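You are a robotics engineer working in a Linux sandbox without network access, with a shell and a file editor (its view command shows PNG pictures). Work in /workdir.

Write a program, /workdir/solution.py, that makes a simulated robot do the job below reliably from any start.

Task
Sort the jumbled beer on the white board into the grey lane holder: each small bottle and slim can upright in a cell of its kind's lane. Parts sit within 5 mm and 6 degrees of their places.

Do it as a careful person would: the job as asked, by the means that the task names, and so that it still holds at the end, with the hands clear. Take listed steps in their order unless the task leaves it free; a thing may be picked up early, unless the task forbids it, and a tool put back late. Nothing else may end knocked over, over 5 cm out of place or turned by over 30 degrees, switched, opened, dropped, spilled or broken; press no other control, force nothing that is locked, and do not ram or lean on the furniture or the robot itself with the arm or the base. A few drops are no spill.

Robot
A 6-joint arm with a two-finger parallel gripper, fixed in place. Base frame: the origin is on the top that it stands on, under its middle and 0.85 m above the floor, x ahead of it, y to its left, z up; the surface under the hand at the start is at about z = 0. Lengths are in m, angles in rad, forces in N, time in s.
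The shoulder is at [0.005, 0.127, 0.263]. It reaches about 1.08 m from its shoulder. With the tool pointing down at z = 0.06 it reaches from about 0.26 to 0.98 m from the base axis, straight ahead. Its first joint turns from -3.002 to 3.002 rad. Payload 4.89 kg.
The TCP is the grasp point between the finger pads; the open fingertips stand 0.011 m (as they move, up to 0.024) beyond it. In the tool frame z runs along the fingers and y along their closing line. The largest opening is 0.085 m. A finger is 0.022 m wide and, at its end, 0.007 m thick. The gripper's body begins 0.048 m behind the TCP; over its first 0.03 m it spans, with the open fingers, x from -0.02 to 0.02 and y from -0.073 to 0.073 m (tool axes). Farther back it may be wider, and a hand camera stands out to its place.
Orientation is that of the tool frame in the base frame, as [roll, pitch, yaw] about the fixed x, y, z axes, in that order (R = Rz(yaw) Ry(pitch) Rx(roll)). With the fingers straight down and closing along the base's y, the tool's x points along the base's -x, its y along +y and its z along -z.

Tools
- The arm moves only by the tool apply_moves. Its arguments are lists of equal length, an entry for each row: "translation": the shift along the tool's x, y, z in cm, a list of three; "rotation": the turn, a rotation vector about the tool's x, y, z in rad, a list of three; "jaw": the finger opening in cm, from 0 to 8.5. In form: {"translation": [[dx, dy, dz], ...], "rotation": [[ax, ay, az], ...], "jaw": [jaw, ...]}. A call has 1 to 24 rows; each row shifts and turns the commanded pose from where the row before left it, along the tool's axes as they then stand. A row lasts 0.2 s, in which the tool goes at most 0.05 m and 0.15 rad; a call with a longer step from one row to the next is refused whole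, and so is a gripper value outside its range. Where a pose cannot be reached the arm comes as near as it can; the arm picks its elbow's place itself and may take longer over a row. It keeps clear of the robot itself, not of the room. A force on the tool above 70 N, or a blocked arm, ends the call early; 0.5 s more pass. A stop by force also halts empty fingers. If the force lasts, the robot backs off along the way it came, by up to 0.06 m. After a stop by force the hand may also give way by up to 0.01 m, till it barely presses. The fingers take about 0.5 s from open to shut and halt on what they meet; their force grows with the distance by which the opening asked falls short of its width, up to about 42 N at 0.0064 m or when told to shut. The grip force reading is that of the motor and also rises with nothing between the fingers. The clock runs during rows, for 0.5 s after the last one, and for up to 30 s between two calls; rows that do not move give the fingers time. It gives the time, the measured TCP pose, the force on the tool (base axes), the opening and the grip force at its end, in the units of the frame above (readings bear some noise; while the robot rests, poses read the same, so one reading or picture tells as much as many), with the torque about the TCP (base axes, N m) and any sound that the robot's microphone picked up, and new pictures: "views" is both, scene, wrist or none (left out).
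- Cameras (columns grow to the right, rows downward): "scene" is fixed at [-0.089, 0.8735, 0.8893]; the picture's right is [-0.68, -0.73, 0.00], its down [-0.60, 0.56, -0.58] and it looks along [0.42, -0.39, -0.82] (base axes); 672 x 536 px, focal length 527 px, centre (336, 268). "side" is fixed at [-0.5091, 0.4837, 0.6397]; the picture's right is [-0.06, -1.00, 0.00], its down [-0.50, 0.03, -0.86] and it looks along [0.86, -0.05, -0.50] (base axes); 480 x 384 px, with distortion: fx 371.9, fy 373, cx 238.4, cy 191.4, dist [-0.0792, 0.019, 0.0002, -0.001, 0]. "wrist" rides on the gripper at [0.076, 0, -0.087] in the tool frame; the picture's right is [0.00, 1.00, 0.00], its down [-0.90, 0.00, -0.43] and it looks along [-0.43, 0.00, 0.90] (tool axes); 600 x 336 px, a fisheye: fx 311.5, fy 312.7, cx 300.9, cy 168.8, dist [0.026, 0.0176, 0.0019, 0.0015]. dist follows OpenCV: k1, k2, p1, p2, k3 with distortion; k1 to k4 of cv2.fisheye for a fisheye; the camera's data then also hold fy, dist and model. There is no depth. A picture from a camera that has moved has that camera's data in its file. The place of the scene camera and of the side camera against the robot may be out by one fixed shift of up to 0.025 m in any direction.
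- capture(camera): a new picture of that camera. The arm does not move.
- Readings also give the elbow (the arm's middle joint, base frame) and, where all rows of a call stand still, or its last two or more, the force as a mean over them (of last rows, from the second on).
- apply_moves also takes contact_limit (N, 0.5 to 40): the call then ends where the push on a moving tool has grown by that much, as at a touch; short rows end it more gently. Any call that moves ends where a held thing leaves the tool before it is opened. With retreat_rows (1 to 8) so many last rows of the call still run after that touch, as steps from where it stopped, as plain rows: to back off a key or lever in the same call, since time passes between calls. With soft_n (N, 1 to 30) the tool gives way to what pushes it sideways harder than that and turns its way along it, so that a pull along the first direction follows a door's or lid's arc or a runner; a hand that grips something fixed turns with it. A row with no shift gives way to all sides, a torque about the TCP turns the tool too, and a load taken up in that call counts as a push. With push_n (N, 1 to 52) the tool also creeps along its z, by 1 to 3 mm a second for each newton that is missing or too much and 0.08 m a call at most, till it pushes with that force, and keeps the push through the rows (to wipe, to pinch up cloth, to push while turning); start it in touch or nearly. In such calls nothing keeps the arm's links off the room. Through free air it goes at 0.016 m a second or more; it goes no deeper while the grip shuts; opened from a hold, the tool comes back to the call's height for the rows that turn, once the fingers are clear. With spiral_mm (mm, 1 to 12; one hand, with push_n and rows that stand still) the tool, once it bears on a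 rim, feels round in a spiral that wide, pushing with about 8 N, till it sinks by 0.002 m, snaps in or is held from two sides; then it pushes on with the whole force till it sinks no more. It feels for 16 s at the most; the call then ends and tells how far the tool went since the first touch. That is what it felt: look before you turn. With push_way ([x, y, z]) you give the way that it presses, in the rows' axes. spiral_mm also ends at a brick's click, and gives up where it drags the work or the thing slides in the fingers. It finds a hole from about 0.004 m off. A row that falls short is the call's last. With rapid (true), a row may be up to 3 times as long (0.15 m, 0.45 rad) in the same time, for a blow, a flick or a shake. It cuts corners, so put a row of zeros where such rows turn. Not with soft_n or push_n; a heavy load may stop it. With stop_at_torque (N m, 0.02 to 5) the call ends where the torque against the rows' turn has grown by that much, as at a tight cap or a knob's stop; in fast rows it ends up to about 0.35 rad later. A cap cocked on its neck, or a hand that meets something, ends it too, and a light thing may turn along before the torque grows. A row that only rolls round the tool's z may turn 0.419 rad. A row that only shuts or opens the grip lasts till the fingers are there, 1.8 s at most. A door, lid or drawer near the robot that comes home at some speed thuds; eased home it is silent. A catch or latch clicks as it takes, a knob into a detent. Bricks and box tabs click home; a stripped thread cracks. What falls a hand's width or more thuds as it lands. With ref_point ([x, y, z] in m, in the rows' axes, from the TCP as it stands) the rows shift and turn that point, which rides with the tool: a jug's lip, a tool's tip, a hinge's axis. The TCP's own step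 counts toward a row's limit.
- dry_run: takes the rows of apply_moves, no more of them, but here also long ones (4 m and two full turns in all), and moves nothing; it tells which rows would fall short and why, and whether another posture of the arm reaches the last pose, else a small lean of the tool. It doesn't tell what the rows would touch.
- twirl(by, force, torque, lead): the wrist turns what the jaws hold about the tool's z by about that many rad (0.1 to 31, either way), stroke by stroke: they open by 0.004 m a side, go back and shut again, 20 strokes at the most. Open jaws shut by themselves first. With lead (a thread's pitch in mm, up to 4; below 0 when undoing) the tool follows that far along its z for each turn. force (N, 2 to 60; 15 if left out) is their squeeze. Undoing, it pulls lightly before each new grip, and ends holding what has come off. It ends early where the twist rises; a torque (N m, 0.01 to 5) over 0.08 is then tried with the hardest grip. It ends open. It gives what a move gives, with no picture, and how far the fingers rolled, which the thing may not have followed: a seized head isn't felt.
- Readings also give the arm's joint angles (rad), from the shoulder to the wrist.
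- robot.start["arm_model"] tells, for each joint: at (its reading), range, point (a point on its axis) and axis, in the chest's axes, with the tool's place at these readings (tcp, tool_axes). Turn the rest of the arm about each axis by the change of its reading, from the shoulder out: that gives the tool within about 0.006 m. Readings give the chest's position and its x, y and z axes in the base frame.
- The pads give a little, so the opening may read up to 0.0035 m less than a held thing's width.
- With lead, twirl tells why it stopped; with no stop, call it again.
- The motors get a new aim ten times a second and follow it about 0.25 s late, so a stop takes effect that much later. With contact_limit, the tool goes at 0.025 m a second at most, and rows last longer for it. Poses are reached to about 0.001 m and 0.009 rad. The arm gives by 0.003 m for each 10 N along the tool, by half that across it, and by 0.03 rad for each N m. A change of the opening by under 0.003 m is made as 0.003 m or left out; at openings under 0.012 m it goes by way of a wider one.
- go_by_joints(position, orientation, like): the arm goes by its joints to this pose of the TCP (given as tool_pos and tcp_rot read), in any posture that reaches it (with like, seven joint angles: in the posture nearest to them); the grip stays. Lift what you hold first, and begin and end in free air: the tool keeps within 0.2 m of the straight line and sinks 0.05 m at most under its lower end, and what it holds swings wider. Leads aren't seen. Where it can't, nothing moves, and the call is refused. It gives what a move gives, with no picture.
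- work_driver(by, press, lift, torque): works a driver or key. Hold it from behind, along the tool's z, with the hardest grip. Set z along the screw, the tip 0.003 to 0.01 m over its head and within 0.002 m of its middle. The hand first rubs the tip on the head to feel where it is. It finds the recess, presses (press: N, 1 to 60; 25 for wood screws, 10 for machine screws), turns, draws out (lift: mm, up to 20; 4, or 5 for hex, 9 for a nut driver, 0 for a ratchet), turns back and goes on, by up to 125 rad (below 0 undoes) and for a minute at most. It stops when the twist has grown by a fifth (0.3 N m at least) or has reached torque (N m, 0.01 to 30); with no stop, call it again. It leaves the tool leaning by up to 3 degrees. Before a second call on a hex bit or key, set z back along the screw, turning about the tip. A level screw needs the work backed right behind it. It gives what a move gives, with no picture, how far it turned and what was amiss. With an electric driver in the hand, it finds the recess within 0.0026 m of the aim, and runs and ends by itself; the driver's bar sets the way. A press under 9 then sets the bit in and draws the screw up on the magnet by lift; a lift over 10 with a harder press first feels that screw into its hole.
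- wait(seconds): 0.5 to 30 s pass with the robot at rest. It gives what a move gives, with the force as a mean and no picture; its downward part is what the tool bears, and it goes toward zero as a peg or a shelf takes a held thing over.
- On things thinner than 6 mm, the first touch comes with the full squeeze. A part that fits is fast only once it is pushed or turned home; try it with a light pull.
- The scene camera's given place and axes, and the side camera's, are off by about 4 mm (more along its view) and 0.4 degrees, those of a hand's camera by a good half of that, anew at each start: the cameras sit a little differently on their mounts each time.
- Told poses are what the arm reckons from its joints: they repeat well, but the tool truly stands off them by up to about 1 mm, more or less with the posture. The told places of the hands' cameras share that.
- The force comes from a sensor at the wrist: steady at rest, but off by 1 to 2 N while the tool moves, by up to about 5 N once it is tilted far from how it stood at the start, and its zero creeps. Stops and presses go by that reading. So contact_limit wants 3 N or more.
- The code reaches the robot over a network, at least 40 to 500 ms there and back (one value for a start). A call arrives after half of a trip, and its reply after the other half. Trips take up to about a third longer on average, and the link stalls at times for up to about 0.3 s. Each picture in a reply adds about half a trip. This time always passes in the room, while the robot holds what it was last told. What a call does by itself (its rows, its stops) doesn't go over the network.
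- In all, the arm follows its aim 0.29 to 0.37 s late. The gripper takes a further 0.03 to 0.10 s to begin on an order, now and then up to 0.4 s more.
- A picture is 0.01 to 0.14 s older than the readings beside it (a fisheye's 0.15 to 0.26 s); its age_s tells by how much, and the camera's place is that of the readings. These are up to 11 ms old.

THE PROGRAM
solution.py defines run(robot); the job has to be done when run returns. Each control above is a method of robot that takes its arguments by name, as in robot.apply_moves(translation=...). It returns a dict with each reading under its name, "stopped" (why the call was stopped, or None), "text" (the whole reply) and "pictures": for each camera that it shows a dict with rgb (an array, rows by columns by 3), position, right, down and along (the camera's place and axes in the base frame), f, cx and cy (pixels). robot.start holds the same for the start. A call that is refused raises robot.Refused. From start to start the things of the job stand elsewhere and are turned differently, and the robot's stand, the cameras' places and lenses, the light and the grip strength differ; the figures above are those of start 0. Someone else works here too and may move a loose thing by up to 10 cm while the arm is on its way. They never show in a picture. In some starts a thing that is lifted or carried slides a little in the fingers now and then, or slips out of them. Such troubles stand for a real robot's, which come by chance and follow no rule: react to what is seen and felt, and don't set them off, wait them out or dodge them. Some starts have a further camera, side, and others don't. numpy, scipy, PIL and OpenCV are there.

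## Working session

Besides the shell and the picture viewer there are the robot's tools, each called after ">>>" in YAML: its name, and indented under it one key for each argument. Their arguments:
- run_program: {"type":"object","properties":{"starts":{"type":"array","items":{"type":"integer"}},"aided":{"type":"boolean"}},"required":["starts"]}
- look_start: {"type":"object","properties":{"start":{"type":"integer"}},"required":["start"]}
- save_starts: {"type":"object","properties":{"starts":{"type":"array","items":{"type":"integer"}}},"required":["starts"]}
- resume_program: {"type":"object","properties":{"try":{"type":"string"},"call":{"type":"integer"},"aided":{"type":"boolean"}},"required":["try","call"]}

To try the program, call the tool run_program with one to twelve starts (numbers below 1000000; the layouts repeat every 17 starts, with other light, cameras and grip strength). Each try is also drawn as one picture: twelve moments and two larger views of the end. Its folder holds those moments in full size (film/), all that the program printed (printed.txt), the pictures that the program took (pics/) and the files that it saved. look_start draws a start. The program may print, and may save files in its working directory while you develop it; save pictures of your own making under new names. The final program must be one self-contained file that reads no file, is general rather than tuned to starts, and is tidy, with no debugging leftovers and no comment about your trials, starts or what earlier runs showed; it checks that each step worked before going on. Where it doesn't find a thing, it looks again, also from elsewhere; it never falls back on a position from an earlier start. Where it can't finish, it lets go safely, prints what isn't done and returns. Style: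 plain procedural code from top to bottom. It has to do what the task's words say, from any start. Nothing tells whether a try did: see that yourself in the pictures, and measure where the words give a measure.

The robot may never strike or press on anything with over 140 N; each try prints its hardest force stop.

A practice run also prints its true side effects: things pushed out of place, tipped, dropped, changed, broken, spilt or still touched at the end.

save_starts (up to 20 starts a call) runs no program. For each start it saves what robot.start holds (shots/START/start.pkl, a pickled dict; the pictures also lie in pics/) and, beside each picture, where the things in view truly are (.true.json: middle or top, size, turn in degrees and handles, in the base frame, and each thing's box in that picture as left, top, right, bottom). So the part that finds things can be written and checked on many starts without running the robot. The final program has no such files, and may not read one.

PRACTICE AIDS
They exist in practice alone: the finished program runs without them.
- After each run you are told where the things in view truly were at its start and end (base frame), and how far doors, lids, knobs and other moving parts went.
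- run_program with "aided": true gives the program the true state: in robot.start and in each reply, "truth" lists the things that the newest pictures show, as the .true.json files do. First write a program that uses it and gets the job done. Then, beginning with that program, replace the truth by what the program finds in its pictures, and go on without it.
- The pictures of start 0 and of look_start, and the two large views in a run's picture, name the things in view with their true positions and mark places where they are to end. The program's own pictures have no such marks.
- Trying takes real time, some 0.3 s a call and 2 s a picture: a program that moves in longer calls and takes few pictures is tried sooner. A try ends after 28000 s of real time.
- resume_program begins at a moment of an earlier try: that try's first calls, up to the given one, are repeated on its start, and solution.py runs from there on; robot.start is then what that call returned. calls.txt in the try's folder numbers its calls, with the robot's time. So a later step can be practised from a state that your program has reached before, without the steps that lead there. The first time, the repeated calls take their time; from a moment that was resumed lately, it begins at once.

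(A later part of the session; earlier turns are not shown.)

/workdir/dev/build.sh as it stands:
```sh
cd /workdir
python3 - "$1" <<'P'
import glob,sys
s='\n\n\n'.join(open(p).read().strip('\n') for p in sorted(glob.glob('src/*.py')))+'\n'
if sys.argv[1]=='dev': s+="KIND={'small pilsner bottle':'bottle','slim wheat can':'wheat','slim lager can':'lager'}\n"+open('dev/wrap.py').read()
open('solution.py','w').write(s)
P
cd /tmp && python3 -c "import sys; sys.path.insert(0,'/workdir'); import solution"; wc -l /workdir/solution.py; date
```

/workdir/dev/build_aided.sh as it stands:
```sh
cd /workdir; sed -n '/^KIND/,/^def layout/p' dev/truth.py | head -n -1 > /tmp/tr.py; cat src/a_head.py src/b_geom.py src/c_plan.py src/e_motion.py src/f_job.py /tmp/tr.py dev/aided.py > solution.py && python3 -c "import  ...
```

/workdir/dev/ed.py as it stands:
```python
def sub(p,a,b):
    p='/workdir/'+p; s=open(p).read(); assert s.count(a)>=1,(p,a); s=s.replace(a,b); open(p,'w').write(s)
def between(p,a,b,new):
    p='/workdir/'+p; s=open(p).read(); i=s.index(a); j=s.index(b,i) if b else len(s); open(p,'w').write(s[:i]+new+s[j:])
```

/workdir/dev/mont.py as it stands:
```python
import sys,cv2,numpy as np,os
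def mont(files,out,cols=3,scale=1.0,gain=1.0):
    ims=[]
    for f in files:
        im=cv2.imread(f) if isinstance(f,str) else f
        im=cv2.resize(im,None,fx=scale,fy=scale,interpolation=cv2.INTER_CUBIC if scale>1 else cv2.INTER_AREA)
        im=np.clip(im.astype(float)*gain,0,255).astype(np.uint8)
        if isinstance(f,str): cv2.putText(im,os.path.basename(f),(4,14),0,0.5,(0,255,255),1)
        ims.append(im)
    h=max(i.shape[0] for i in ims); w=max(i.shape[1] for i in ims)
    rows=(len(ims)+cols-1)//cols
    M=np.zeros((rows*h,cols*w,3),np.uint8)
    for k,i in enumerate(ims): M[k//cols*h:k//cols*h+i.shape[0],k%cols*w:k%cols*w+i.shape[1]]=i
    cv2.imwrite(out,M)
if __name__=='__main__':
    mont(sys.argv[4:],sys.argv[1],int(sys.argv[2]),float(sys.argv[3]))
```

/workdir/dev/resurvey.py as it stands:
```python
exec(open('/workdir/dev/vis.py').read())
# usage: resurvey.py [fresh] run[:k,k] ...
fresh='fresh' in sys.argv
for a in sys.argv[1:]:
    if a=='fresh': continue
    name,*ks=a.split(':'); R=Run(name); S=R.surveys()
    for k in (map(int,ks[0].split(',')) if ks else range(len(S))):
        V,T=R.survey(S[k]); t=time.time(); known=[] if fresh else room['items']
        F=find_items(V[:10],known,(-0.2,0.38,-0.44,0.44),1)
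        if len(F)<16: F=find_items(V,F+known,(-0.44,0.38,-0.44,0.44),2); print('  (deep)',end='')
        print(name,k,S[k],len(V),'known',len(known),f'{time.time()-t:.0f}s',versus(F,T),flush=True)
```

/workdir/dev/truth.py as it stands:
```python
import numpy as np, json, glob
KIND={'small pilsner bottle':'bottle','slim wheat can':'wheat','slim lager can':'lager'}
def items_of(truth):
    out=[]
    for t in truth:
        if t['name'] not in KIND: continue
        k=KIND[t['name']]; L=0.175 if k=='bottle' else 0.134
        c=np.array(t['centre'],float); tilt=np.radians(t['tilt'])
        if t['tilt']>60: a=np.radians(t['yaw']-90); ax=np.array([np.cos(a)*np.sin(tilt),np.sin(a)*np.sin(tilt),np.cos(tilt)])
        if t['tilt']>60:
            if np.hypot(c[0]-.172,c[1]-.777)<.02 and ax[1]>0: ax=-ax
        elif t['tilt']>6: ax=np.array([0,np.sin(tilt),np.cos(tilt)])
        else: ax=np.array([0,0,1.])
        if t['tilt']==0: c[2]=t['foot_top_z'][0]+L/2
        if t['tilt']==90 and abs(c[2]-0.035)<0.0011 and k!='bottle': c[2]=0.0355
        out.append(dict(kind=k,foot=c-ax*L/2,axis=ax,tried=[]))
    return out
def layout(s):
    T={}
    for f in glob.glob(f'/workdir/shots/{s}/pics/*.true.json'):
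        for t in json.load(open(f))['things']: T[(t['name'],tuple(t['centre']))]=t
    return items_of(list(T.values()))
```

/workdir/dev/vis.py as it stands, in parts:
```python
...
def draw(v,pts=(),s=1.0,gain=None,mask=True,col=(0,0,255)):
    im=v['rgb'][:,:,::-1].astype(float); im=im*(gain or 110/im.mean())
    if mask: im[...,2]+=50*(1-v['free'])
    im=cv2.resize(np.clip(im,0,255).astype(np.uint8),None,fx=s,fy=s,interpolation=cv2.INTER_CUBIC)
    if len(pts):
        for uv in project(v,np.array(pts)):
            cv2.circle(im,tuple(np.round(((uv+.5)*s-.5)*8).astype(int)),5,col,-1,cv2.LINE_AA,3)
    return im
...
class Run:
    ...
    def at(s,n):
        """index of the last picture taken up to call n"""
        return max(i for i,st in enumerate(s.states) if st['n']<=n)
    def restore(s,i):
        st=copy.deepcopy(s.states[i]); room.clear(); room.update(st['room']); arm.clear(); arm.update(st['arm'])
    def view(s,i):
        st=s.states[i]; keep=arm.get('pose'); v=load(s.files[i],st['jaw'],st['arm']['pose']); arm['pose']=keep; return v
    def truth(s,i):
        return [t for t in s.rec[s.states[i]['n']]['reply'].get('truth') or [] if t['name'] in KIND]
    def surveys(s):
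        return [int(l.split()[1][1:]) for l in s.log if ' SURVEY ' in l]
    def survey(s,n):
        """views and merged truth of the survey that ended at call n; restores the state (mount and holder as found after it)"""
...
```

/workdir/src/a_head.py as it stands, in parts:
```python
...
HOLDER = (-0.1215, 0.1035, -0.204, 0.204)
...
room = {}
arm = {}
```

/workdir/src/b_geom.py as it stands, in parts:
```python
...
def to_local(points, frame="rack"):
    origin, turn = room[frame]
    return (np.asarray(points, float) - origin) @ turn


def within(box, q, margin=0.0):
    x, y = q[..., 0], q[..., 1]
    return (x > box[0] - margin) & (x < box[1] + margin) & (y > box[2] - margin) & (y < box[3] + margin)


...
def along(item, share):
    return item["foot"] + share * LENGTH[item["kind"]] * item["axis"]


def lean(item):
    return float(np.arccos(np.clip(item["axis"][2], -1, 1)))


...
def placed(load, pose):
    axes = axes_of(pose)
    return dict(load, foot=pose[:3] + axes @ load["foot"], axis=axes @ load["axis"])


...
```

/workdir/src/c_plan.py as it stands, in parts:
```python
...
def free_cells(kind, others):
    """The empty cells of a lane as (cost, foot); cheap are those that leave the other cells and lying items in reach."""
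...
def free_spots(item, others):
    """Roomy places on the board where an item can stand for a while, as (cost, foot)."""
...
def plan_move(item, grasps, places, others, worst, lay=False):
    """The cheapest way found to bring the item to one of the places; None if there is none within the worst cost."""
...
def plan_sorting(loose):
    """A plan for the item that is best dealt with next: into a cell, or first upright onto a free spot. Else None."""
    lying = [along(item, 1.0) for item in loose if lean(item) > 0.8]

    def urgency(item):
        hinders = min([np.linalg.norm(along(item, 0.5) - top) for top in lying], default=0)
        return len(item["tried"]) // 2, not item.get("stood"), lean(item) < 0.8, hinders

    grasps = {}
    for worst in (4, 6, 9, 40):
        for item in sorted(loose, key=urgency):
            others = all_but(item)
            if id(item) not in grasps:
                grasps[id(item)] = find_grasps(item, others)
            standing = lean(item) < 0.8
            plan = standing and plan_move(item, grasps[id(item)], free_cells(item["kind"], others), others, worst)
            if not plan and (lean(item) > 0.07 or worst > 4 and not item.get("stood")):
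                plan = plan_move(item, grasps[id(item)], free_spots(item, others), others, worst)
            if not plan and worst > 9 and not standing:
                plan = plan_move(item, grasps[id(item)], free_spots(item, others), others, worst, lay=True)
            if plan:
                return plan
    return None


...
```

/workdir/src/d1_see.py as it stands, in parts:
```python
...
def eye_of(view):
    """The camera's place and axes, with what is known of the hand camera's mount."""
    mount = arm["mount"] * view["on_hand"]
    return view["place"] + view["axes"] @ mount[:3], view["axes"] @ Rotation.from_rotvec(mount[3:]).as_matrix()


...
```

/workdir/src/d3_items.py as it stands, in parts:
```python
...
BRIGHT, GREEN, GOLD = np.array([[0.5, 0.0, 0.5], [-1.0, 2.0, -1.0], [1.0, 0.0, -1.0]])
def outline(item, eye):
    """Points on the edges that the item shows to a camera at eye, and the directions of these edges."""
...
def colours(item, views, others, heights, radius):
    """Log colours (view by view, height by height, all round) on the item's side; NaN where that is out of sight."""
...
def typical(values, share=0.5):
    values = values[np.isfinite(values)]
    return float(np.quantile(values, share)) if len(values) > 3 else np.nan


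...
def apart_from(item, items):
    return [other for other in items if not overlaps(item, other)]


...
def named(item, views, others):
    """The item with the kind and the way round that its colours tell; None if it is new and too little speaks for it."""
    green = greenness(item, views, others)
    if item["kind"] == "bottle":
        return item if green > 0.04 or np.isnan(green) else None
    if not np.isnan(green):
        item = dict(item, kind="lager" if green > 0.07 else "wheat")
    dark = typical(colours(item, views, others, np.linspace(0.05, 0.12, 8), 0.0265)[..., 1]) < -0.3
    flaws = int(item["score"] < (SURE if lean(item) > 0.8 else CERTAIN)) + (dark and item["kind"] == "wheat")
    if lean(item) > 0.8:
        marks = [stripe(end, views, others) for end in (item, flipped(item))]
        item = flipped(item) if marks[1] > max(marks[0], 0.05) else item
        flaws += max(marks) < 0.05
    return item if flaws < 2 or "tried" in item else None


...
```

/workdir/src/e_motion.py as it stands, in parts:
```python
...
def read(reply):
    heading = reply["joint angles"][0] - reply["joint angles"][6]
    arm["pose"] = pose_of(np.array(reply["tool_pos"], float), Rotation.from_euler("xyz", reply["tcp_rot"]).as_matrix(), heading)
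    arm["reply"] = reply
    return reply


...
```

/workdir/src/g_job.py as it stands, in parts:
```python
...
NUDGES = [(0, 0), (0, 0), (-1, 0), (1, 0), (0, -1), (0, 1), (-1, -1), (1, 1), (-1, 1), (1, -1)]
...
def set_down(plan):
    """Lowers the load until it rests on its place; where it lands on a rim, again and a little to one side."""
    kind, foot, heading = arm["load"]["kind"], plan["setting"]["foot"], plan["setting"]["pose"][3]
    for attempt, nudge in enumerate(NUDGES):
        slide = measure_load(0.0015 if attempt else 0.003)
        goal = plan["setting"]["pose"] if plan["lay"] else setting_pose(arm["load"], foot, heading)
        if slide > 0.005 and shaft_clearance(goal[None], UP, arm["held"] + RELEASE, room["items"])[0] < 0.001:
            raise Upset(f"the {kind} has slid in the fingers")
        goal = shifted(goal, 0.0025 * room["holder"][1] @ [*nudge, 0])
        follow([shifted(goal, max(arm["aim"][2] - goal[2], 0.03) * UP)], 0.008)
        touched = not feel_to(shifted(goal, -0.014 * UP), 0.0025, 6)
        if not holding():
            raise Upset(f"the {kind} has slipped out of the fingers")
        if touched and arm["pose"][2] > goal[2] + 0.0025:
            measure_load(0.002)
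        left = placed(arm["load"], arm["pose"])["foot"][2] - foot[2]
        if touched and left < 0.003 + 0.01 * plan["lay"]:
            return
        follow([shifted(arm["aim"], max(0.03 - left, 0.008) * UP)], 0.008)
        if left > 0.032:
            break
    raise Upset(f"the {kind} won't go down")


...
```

```bash
cd /workdir && cat > /tmp/g1.py <<'E'
exec(open('/workdir/dev/vis.py').read())
import itertools
for name in ['011_start21','011_start10','011_start18','011_start19','011_start25','011_start29','010_start0','010_start3','010_start7']:
    R=Run(name); S=R.surveys()
    for k in (0,-1):
        V,T=R.survey(S[k]); V=V[:10]
        items=[]
        st=R.states[min(R.at(S[k])+1,len(R.states)-1)]['room']['items'] if k==0 else room['items']
        out={'lager':[],'wheat':[]}
        for it in st:
            if it['kind']=='bottle': continue
            t=min(T,key=lambda t:np.linalg.norm(t['centre']-along(it,.5)))
            c=colours(it,V,apart_from(it,st),np.linspace(.05,.12,8),.0265)@GREEN/2
            out[KIND[t['name']]].append('%.2f/%.2f/%.2f(%d)'%(typical(c,.3),typical(c,.5),typical(c,.7),np.isfinite(c).sum()))
        print(name,k); print('  L',*out['lager']); print('  W',*out['wheat'])
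E
python3 /tmp/g1.py
```

```text
011_start21 0
  L 0.20/0.34/0.48(262) 0.30/0.49/0.71(195) 0.36/0.49/0.55(42) 0.23/0.50/0.71(296) 0.39/0.48/0.66(164) 0.37/0.47/0.55(315)
  W -0.01/-0.00/0.00(142) -0.00/0.01/0.02(154) 0.02/0.03/0.05(210) -0.02/-0.02/-0.01(370) -0.01/-0.01/-0.00(82) -0.00/0.00/0.01(203)
011_start21 -1
  L 0.18/0.23/0.31(84) 0.09/0.19/0.27(47) 0.27/0.32/0.43(30) 0.12/0.17/0.24(96) 0.19/0.26/0.37(76) 0.17/0.22/0.34(56)
  W -0.01/-0.00/0.00(56) -0.00/0.02/0.06(87) -0.01/0.00/0.01(45) -0.00/0.01/0.04(36) -0.01/-0.00/0.01(100) -0.01/0.00/0.01(83)
011_start10 0
  L 0.27/0.34/0.46(168) 0.29/0.35/0.42(30) 0.15/0.30/0.44(261) 0.29/0.48/0.70(198) 0.19/0.31/0.41(293) 0.33/0.42/0.52(308)
  W -0.01/-0.01/-0.00(141) -0.01/0.00/0.01(144) 0.01/0.01/0.02(220) 0.00/0.01/0.03(90) -0.01/-0.01/-0.01(369) -0.00/0.00/0.01(204)
011_start10 -1
  L 0.07/0.16/0.25(82) 0.06/0.10/0.18(45) 0.24/0.29/0.33(32) 0.08/0.14/0.20(88) 0.16/0.25/0.33(74) 0.17/0.23/0.28(58)
  W -0.00/-0.00/0.00(58) -0.00/0.00/0.01(88) -0.00/-0.00/0.00(52) 0.00/0.00/0.04(35) -0.01/0.00/0.00(98) -0.01/0.00/0.01(82)
011_start18 0
  L 0.36/0.44/0.49(27) 0.28/0.47/0.76(195) 0.16/0.29/0.47(259) 0.21/0.37/0.50(299) 0.35/0.44/0.52(313) 0.33/0.42/0.57(164)
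  W -0.01/-0.01/-0.00(137) -0.01/-0.00/0.01(155) 0.00/0.01/0.01(206) -0.01/-0.01/-0.00(80) -0.02/-0.01/-0.01(371) -0.01/-0.00/0.01(206)
011_start18 -1
  L 0.09/0.16/0.25(90) 0.08/0.13/0.20(46) 0.29/0.33/0.35(24) 0.12/0.15/0.24(98) 0.18/0.22/0.28(54) 0.13/0.27/0.39(69)
  W -0.01/-0.00/0.00(55) -0.00/0.00/0.01(88) -0.01/-0.00/0.00(47) 0.00/0.01/0.02(37) -0.00/0.00/0.01(103) -0.00/0.00/0.01(83)
011_start19 0
  L 0.52/0.54/0.62(28) 0.29/0.47/0.72(198) 0.19/0.33/0.44(261) 0.29/0.47/0.62(303) 0.45/0.59/0.75(168) 0.38/0.49/0.56(311)
  W -0.01/-0.00/0.01(137) 0.01/0.01/0.02(216) -0.00/-0.00/0.00(86) -0.01/-0.00/0.01(160) -0.01/-0.01/-0.00(377) -0.02/-0.00/0.02(206)
011_start19 -1
  L 0.10/0.14/0.27(50) 0.10/0.18/0.29(93) 0.22/0.27/0.33(26) 0.20/0.27/0.36(75) 0.10/0.16/0.24(83) 0.14/0.20/0.26(53)
  W -0.01/-0.01/0.00(55) -0.00/0.01/0.03(81) -0.00/-0.00/0.00(55) -0.00/0.00/0.03(44) -0.01/-0.00/0.00(103) -0.01/-0.00/0.02(82)
011_start25 0
  L 0.35/0.39/0.43(28) 0.29/0.37/0.49(164) 0.34/0.55/0.74(191) 0.17/0.34/0.46(250) 0.28/0.37/0.43(307) 0.36/0.45/0.52(321)
  W 0.00/0.00/0.01(137) 0.01/0.01/0.02(201) 0.00/0.00/0.01(85) -0.00/0.01/0.02(148) -0.01/-0.01/-0.01(374) -0.01/0.00/0.02(206)
011_start25 -1
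  L 0.06/0.14/0.29(93) 0.07/0.16/0.23(51) 0.28/0.31/0.37(26) 0.11/0.18/0.25(99) 0.21/0.27/0.32(52) 0.18/0.26/0.33(70)
  W 0.00/0.01/0.01(55) -0.00/0.01/0.01(92) -0.00/0.00/0.01(48) -0.00/0.01/0.03(38) -0.00/0.00/0.01(107) -0.00/0.00/0.02(89)
011_start29 0
  L 0.38/0.43/0.47(28) 0.27/0.47/0.82(192) 0.16/0.31/0.50(255) 0.21/0.36/0.49(300) 0.36/0.43/0.52(313) 0.31/0.40/0.52(170)
  W -0.01/-0.00/0.00(140) 0.00/0.01/0.02(210) 0.01/0.01/0.02(76) -0.01/-0.01/-0.00(118) -0.01/-0.01/-0.01(370) -0.00/0.00/0.01(206)
011_start29 -1
  L 0.08/0.12/0.20(52) 0.29/0.34/0.38(26) 0.10/0.16/0.24(99) 0.11/0.14/0.23(88) 0.17/0.24/0.29(57) 0.14/0.25/0.37(70)
  W -0.01/-0.00/0.00(49) -0.00/0.00/0.02(40) -0.00/0.00/0.01(84) -0.00/0.00/0.01(103) -0.01/-0.00/0.00(52) 0.00/0.01/0.01(80)
010_start0 0
  L 0.42/0.49/0.53(32) 0.16/0.32/0.48(262) 0.41/0.52/0.68(166) 0.25/0.44/0.63(198) 0.26/0.37/0.52(306) 0.35/0.45/0.56(305)
  W -0.01/-0.01/-0.00(136) -0.00/0.00/0.01(83) 0.00/0.01/0.01(216) -0.01/-0.00/0.01(174) -0.01/-0.01/-0.01(376) -0.01/-0.00/0.02(210)
010_start0 -1
  L 0.11/0.16/0.26(90) 0.06/0.11/0.19(53) 0.23/0.29/0.37(25) 0.08/0.12/0.19(95) 0.14/0.21/0.29(61) 0.16/0.21/0.28(45)
  W -0.01/-0.00/0.00(55) -0.00/0.00/0.03(82) -0.01/-0.00/0.00(55) -0.00/0.00/0.02(39) -0.01/-0.00/0.00(100) -0.00/0.00/0.01(84)
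010_start3 0
  L 0.40/0.46/0.51(30) 0.28/0.47/0.64(201) 0.16/0.34/0.53(262) 0.27/0.43/0.58(296) 0.38/0.50/0.57(309) 0.31/0.47/0.65(239)
  W 0.01/0.02/0.03(213) -0.00/-0.00/0.00(140) -0.01/-0.00/0.00(146) -0.00/-0.00/0.00(145) -0.01/-0.01/-0.01(364) -0.00/0.00/0.02(206)Traceback (most recent call last):
  File "/tmp/g1.py", line 14, in <module>
    out[KIND[t['name']]].append('%.2f/%.2f/%.2f(%d)'%(typical(c,.3),typical(c,.5),typical(c,.7),np.isfinite(c).sum()))
    ~~~^^^^^^^^^^^^^^^^^
KeyError: 'bottle'
```

```bash
cd /workdir && grep -n "PLAN bottle" runs/011_start29/log.txt | cut -c1-200; grep -n "PLAN bottle" runs/011_start10/log.txt runs/010_start3/log.txt | cut -c1-220; n=$(grep -n "PLAN bottle.*lean 0.[2-9]" runs/011_start29/log.txt | head -1 | cut -d: -f1); sed -n "$n,+95p" runs/011_start29/log.txt | cut -c1-170
```

```text
71:345.9 #162 PLAN bottle [0.4366 0.2073 0.0965] lean 0.00 g [-1.57  0.    0.  ] -> [0.198  0.5783] [-1.57  0.   -0.  ] cost 0.0   cpu 1
97:469.4 #225 PLAN bottle [0.3551 0.7428 0.0965] lean 0.00 g [-0.52  0.   -0.  ] -> [0.198  0.6415] [-1.31 -0.   -0.  ] cost 0.1   cpu 2
195:915.4 #457 PLAN bottle [0.3468 0.1273 0.0965] lean 0.00 g [-1.05  0.    0.  ] -> [0.262  0.5783] [-0.52 -0.   -0.  ] cost 0.2   cpu 1
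204:952.5 #478 PLAN bottle [0.4179 0.8691 0.0963] lean 0.20 g [-1.57 -0.02  0.5 ] -> [0.262  0.6415] [-1.57  0.    0.7 ] cost 7.0   cpu 0
318:1255.1 #695 PLAN bottle [0.3825 0.761  0.0965] lean 0.00 g [ 0.26  0.   -0.  ] -> [0.262  0.6415] [ 0.78  0.   -0.  ] cost 0.3   cpu 0
runs/011_start10/log.txt:73:460.5 #192 PLAN bottle [0.4364 0.2068 0.0965] lean 0.00 g [-1.57  0.    0.  ] -> [0.1974 0.5777] [-1.57  0.   -0.  ] cost 0.0   cpu 1
runs/011_start10/log.txt:99:606.7 #255 PLAN bottle [0.355  0.7417 0.0965] lean 0.00 g [-0.52  0.   -0.  ] -> [0.1975 0.6409] [-1.31 -0.   -0.  ] cost 0.1   cpu 2
runs/011_start10/log.txt:188:1115.4 #469 PLAN bottle [0.3464 0.1264 0.0965] lean 0.00 g [-1.05  0.    0.  ] -> [0.2614 0.5777] [-0.52 -0.   -0.  ] cost 0.2   cpu 1
runs/011_start10/log.txt:206:1204.7 #510 PLAN bottle [0.4544 0.8695 0.0949] lean 0.19 g [-1.57 -0.01  0.51] -> [0.2615 0.6409] [-1.57  0.    0.7 ] cost 7.4   cpu 0
runs/010_start3/log.txt:84:473.6 #202 PLAN bottle [0.3548 0.7413 0.0965] lean 0.00 g [-1.57  0.    0.  ] -> [0.1979 0.5774] [-1.57  0.   -0.  ] cost 0.0   cpu 2
runs/010_start3/log.txt:141:801.1 #345 PLAN bottle [0.3356 0.1443 0.0965] lean 0.00 g [-0.52  0.   -0.  ] -> [0.1979 0.6406] [-1.31 -0.   -0.  ] cost 0.1   cpu 1
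runs/010_start3/log.txt:173:966.2 #424 PLAN bottle [0.5475 0.1364 0.0875] lean 0.00 g [-0.79  0.   -0.1 ] -> [0.2619 0.5774] [-0.52  0.   -0.1 ] cost 0.7   cpu 1
runs/010_start3/log.txt:193:1095.3 #495 PLAN bottle [0.417  0.8694 0.097 ] lean 0.17 g [-1.57 -0.    0.33] -> [0.2619 0.6406] [-1.31 -0.    0.5 ] cost 5.7   cpu 0
runs/010_start3/log.txt:197:1170.1 #532 PLAN bottle [0.4171 0.8687 0.0965] lean 0.21 g [-1.57  0.    0.49] -> [0.2619 0.6406] [-1.31  0.    0.7 ] cost 6.8   cpu 0
runs/010_start3/log.txt:201:1247.7 #569 PLAN bottle [0.4172 0.8686 0.0965] lean 0.21 g [-1.57  0.    0.49] -> [0.2619 0.6406] [-1.31  0.    0.7 ] cost 6.8   cpu 0
952.5 #478 PLAN bottle [0.4179 0.8691 0.0963] lean 0.20 g [-1.57 -0.02  0.5 ] -> [0.262  0.6415] [-1.57  0.    0.7 ] cost 7.0   cpu 0
959.8 #483   item 1 moved 0.0 like 0.143 36 err [-1.1 -0.9  1.3] tilt 11/10 
962.5 #486   item 1 moved 0.0 like 0.154 43 err [-1.1 -0.9  1.3] tilt 11/10 
962.5 #486   item 2 moved 1.5 like 0.186 72 err [-0.5 -1.3  0.3] tilt 11/10 
967.4 #489   took bias [0. 0. 0.] err [-0.9 -2.8  4.6] tilt 12/10 
969.2 #491   load same w 0.0292 err [-1.6 -1.   3.6] tilt 12/11 
977.7 #494   load same w 0.0292 err [-1.4 -8.6  3.5] tilt 1/5 
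982.8 #496   feel False left 21.5 [2.3, -2.1, -2.4] [0.13, 0.17, 0.19]
982.8 #497   load same w 0.0292 err [-2.  -7.9  3. ] tilt 0/6 
984.6 #499   load same w 0.0292 err [-1.3 -8.7  2.8] tilt 0/6 
988.2 #501   feel False left 21.6 [3.3, -2.2, -2.8] [0.15, 0.33, 0.3]
988.2 #502   load same w 0.0292 err [-1.3 -7.9  3.1] tilt 0/6 
990.0 #504   load same w 0.0292 err [-0.9 -8.3  3. ] tilt 0/6 
993.5 #506   feel False left 21.4 [2.7, -2.4, -1.9] [0.14, 0.24, 0.24]
993.5 #507   load same w 0.0292 err [-1.7 -8.   2.9] tilt 0/6 
995.4 #509   load same w 0.0292 err [-1.7 -7.   2.7] tilt 0/6 
999.0 #511   feel False left 21.6 [3.2, -2.7, -2.2] [0.1, 0.26, 0.27]
999.0 #512   load same w 0.0292 err [-0.9 -7.2  3.1] tilt 0/6 
1000.8 #514   load same w 0.0292 err [-1.4 -6.8  3.4] tilt 0/6 
1004.3 #516   feel False left 21.4 [3.1, -2.2, -2.2] [0.14, 0.3, 0.29]
1004.3 #517   load same w 0.0292 err [-1.  -6.7  2.9] tilt 0/5 
1006.1 #519   load same w 0.0292 err [-1.6 -6.6  3.1] tilt 0/5 
1009.6 #521   feel False left 22.0 [3.0, -2.5, -2.0] [0.14, 0.31, 0.28]
1009.6 #522   load same w 0.0292 err [-1.  -6.8  3.5] tilt 0/5 
1011.4 #524   load same w 0.0292 err [-1.1 -6.4  3.1] tilt 0/5 
1015.2 #526   feel False left 21.4 [3.0, -2.2, -2.3] [0.11, 0.29, 0.27]
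1015.2 #527   load same w 0.0292 err [-1.2 -6.9  2.9] tilt 0/5 
1017.1 #529   load same w 0.0292 err [-1.9 -6.1  2.9] tilt 0/5 
1020.8 #531   feel False left 22.0 [2.9, -2.6, -2.3] [0.13, 0.28, 0.26]
1020.8 #532   load same w 0.0292 err [-1.4 -6.8  3.5] tilt 0/5 
1022.5 #534   load same w 0.0292 err [-1.4 -5.8  3.3] tilt 0/5 
1026.0 #536   feel False left 22.0 [3.7, -2.3, -2.0] [0.14, 0.37, 0.32]
1026.0 #537   load same w 0.0292 err [-1.3 -5.9  3.5] tilt 0/5 
1027.9 #539   load same w 0.0292 err [-1.3 -6.3  3.5] tilt 0/4 
1031.6 #541   feel False left 21.7 [3.0, -1.8, -1.9] [0.06, 0.26, 0.26]
1031.6 #542   load same w 0.0292 err [-0.9 -5.8  3.2] tilt 0/4 
1033.4 #543 UPSET in set_down the bottle won't go down [ 0.2648  0.6393  0.2194 -1.5752 -0.0027  0.719 ] 0.0292
1033.4 #544   load same w 0.0292 err [-1.7 -5.5  2.8] tilt 0/4 
1033.4 #544   ANEW (array([0.3356, 0.7598]), array([-1.57, -0.  ,  0.72]), np.float64(1.0))
1035.5 #546   load same w 0.0292 err [-1.4 -5.4  2.9] tilt 0/4 
1038.9 #548   load same w 0.0292 err [-0.6 -5.4  3.7] tilt 0/4 
1045.4 #550   feel False left 4.6 [3.3, -2.2, -0.8] [0.0, 0.16, 0.27]
1045.4 #551   load same w 0.0292 err [-1.9 -4.7  3.1] tilt 1/4 
1047.8 #553   load same w 0.0292 err [-0.9 -4.8  3.5] tilt 0/4 
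1052.8 #555   feel False left 4.6 [2.4, -1.8, -1.4] [0.15, 0.23, 0.21]
1052.8 #556   load same w 0.0292 err [-1.3 -4.6  3.1] tilt 1/3 
1055.2 #558   load same w 0.0292 err [-1.2 -4.1  3.5] tilt 0/3 
1060.2 #560   feel False left 4.4 [2.3, -1.4, -2.1] [0.15, 0.22, 0.22]
1060.2 #561   load same w 0.0292 err [-0.7 -3.5  2.9] tilt 0/3 
1062.6 #563   load same w 0.0292 err [-0.9 -3.8  3.2] tilt 0/3 
1067.5 #565   feel False left 4.4 [3.2, -1.8, -1.6] [0.19, 0.35, 0.31]
1067.5 #566   load same w 0.0292 err [-0.7 -4.1  2.9] tilt 0/3 
1070.0 #568   load same w 0.0292 err [-1.3 -4.   3.1] tilt 0/3 
1074.9 #570   feel False left 4.6 [3.3, -1.6, -2.4] [0.11, 0.19, 0.26]
1074.9 #571   load same w 0.0292 err [-1.8 -3.4  3.1] tilt 0/3 
1077.3 #573   load same w 0.0292 err [-1.4 -3.1  3.6] tilt 0/3 
1082.2 #575   feel False left 4.1 [3.3, -1.8, -2.0] [0.2, 0.29, 0.3]
1082.2 #576   load same w 0.0292 err [-1.5 -2.5  3.6] tilt 0/2 
1084.6 #578   load same w 0.0292 err [-1.9 -2.4  3.1] tilt 0/2 
1089.9 #580   feel False left 4.2 [3.3, -2.1, -2.3] [0.18, 0.29, 0.29]
1089.9 #581   load same w 0.0292 err [-1.6 -2.2  3.7] tilt 0/2 
1092.3 #583   load [1.9 0.7 2.2] w 0.0292 err [-0.2 -0.6  2.9] tilt 1/2 
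1097.3 #585   feel False left 3.8 [3.6, -1.3, -1.7] [0.09, 0.22, 0.29]
1097.3 #586   load same w 0.0292 err [-1.  -0.4  3.3] tilt 0/1 
1099.7 #588   load same w 0.0292 err [-1.  -0.   3.2] tilt 0/1 
1104.7 #590   feel False left 3.5 [2.6, -1.9, -2.0] [0.28, 0.25, 0.22]
1104.7 #591   load same w 0.0292 err [-0.3 -0.3  3. ] tilt 0/1 
1107.1 #593   load same w 0.0292 err [-0.6 -0.6  2.8] tilt 0/1 
1112.3 #595   feel False left 3.5 [2.8, -1.2, -1.8] [0.09, 0.32, 0.25]
1112.3 #596   load same w 0.0292 err [-0.8  0.1  3. ] tilt 0/1 
1114.7 #597 UPSET in set_down the bottle won't go down [ 0.3378  0.7575  0.2163 -1.5759 -0.002   0.701 ] 0.0292
1114.7 #598   load same w 0.0292 err [ 0.1 -0.2  3.3] tilt 0/1 
1114.7 #598   ANEW (array([0.3656, 0.7598]), array([-1.57, -0.  ,  0.71]), np.float64(0.6))
1116.8 #600   load same w 0.0292 err [-1.  -0.1  2.6] tilt 0/1 
1118.6 #602   load same w 0.0292 err [-0.3 -0.8  3.2] tilt 0/1 
1125.2 #604   feel False left 3.4 [3.3, -1.6, -2.7] [0.18, 0.38, 0.32]
1125.2 #605   load same w 0.0292 err [ 0.2 -0.1  2.9] tilt 0/1 
1127.6 #607   load same w 0.0292 err [-0.8  0.   2.9] tilt 0/1 
1132.7 #609   feel False left 3.3 [2.8, -2.2, -2.0] [0.16, 0.26, 0.25]
1132.7 #610   load same w 0.0292 err [-0.5  0.   2.8] tilt 0/1 
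1135.3 #612   load same w 0.0292 err [-0.4 -0.   2.9] tilt 0/1 
1140.3 #614   feel False left 3.4 [3.2, -2.0, -1.8] [0.15, 0.3, 0.27]
1140.3 #615   load same w 0.0292 err [-0.6  0.3  2.9] tilt 0/1 
1142.8 #617   load same w 0.0292 err [0.  0.7 3.2] tilt 0/1 
1147.8 #619   feel False left 3.4 [3.1, -1.4, -1.7] [0.06, 0.29, 0.28]
1147.8 #620   load same w 0.0292 err [-0.7  0.8  2.9] tilt 0/1 
1150.3 #622   load same w 0.0292 err [-0.1  0.4  3.2] tilt 0/1 
1155.2 #624   feel False left 3.5 [3.6, -1.8, -1.6] [0.09, 0.32, 0.33]
1155.2 #625   load [-2.2 -0.9 -2.2] w 0.0292 err [-0.9 -0.4  3.3] tilt 1/1 
1157.7 #627   load same w 0.0292 err [-1.3 -1.1  3.1] tilt 1/1 
1162.9 #629   feel False left 3.8 [3.7, -2.0, -1.9] [0.19, 0.34, 0.34]
1162.9 #630   load same w 0.0292 err [-1.  -0.3  3.3] tilt 0/1 
1165.3 #632   load same w 0.0292 err [-1.  -0.1  3.3] tilt 0/1 
1170.6 #634   feel False left 3.8 [2.9, -2.0, -2.2] [0.16, 0.34, 0.28]
1170.6 #635   load same w 0.0292 err [-0.7 -0.9  3.3] tilt 0/1 
1173.0 #637   load same w 0.0292 err [-1.  -0.7  3.3] tilt 0/1 
```

```bash
cd /workdir && cat > /tmp/g2.py <<'E'
exec(open('/workdir/dev/vis.py').read())
R=Run('011_start29'); ims=[]
for n in (486,489,491,494,497,600):
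    i=R.at(n); R.restore(i); v=R.view(i)
    it=placed(arm['seen'],arm['pose']) if n>489 else min(room['items']+[placed(R.states[i+1]['arm']['load'],arm['pose'])]*(n==489),key=lambda it:np.linalg.norm(along(it,1)-arm['pose'][:3]))
    t=min(R.truth(i),key=lambda t:np.linalg.norm(t['centre']-along(it,.5))); print(n,t,arm['pose'])
    ims.append(draw(v,outline(it,eye_of(v)[0])[0],1.3))
cv2.imwrite('/tmp/a.png',np.vstack([np.hstack(ims[k:k+2]) for k in (0,2,4)]))
E
python3 /tmp/g2.py
```

```text
486 {'name': 'small pilsner bottle', 'centre': [0.419, 0.87, 0.095], 'size': [0.055, 0.055, 0.175], 'yaw': 104.0, 'tilt': 10, 'foot_top_z': [0.003, 0.187]} [ 0.4192  0.8874  0.2319 -1.5732 -0.0241  0.5082]
489 {'name': 'small pilsner bottle', 'centre': [0.419, 0.87, 0.095], 'size': [0.055, 0.055, 0.175], 'yaw': 104.0, 'tilt': 10, 'foot_top_z': [0.003, 0.187]} [ 0.42    0.8865  0.1871 -1.572  -0.0188  0.5111]
491 {'name': 'small pilsner bottle', 'centre': [0.42, 0.867, 0.106], 'size': [0.055, 0.055, 0.175], 'yaw': 104.0, 'tilt': 11, 'foot_top_z': [0.013, 0.198]} [ 0.4204  0.8856  0.197  -1.5731 -0.0189  0.5081]
494 {'name': 'small pilsner bottle', 'centre': [0.263, 0.648, 0.146], 'size': [0.055, 0.055, 0.175], 'yaw': 104.0, 'tilt': 5, 'foot_top_z': [0.056, 0.237]} [ 0.2618  0.6418  0.2391 -1.575   0.0005  0.702 ]
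497 {'name': 'small pilsner bottle', 'centre': [0.264, 0.649, 0.119], 'size': [0.055, 0.055, 0.175], 'yaw': 104.0, 'tilt': 6, 'foot_top_z': [0.028, 0.21]} [ 0.2621  0.6419  0.2116 -1.5743  0.002   0.719 ]
600 {'name': 'small pilsner bottle', 'centre': [0.339, 0.757, 0.143], 'size': [0.055, 0.055, 0.175], 'yaw': 103.0, 'tilt': 1, 'foot_top_z': [0.054, 0.231]} [ 0.3377  0.7576  0.2356 -1.5759 -0.002   0.701 ]
```

View /tmp/a.png

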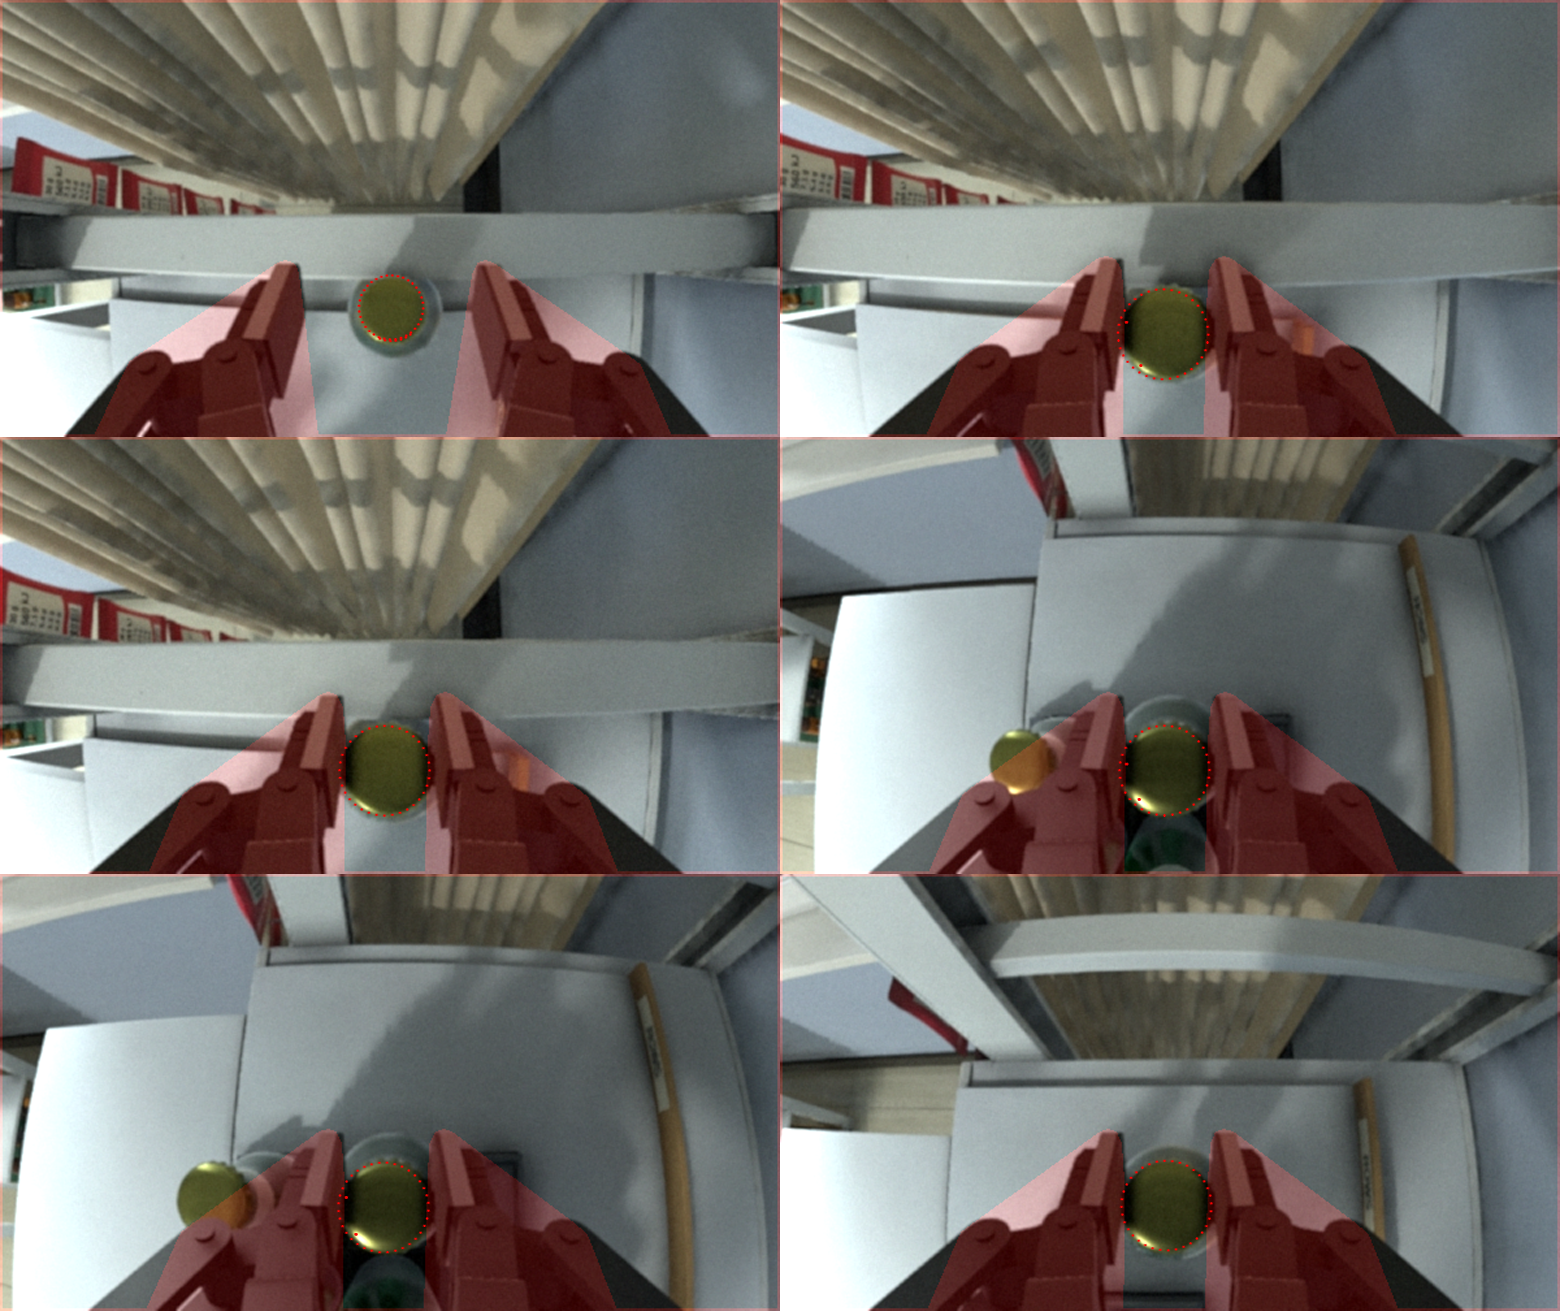

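```bash
cd /workdir && cat > /tmp/e1.py <<'E'
import sys; sys.path.insert(0,'/workdir/dev')
from ed import *
sub('src/d3_items.py','''        item = dict(item, kind="lager" if green > 0.07 else "wheat")''','''        bar = 0.11 if "tried" not in item else 0.07 if item["kind"] == "lager" else 0.16
        item = dict(item, kind="lager" if green > bar else "wheat")''')
sub('src/c_plan.py','''            standing = lean(item) < 0.8
            plan = standing and plan_move(item, grasps[id(item)], free_cells(item["kind"], others), others, worst)
            if not plan and (lean(item) > 0.07 or worst > 4 and not item.get("stood")):
                plan = plan_move(item, grasps[id(item)], free_spots(item, others), others, worst)
            if not plan and worst > 9 and not standing:
                plan = plan_move(item, grasps[id(item)], free_spots(item, others), others, worst, lay=True)
''','''            upright, lying = lean(item) < 0.07, lean(item) > 0.8
            plan = upright and plan_move(item, grasps[id(item)], free_cells(item["kind"], others), others, worst)
            if not plan and (not upright or worst > 4 and not item.get("stood")):
                plan = plan_move(item, grasps[id(item)], free_spots(item, others), others, worst)
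            if not plan and worst > 9 and not upright:
                places = free_spots(item, others) if lying else free_cells(item["kind"], others)
                plan = plan_move(item, grasps[id(item)], places, others, worst, lay=lying)
''')
sub('src/c_plan.py','''    lying = [along(item, 1.0) for item in loose if lean(item) > 0.8]
''','''    tops = [along(item, 1.0) for item in loose if lean(item) > 0.8]
''')
sub('src/c_plan.py','''- top) for top in lying], default=0)''','''- top) for top in tops], default=0)''')
sub('src/g_job.py','''    for attempt, nudge in enumerate(NUDGES):
''','''    allowed = 0.003 if within(HOLDER, to_local(foot, "holder")) else 0.013
    for attempt, nudge in enumerate(NUDGES):
''')
sub('src/g_job.py','''left < 0.003 + 0.01 * plan["lay"]''','''left < allowed''')
E
python3 /tmp/e1.py && (OMP_NUM_THREADS=1 python3 dev/plansim.py q 3 10 > /tmp/o1.txt 2>&1 & OMP_NUM_THREADS=1 python3 dev/plansim.py q 12 > /tmp/o2.txt 2>&1;  OMP_NUM_THREADS=1 python3 dev/resurvey.py 011_start21:-1; wait; cat /tmp/o1.txt /tmp/o2.txt | cut -c1-200)
```

```text
011_start21 -1 578 10 known 16 14s n 16/16 err med 1.1 max 1.6 minscore 0.149
16 items 23 moves left [] worst 7.4 high [0.09, 0.09, 0.09] gmin 5.4 notravel 0 29 s
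16 items 23 moves left [] worst 7.1 high [0.09, 0.09, 0.09] gmin 5.4 notravel 0 31 s
16 items 23 moves left [] worst 7.4 high [0.09, 0.09, 0.09] gmin 5.4 notravel 0 35 s
```

```bash
cd /workdir && bash dev/build.sh dev && df -h /workdir | tail -1 && du -sh runs
```

```text
1557 /workdir/solution.py
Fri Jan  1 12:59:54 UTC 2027
/dev/vda        252G  2.4G   79G   3% /
898M	runs
```

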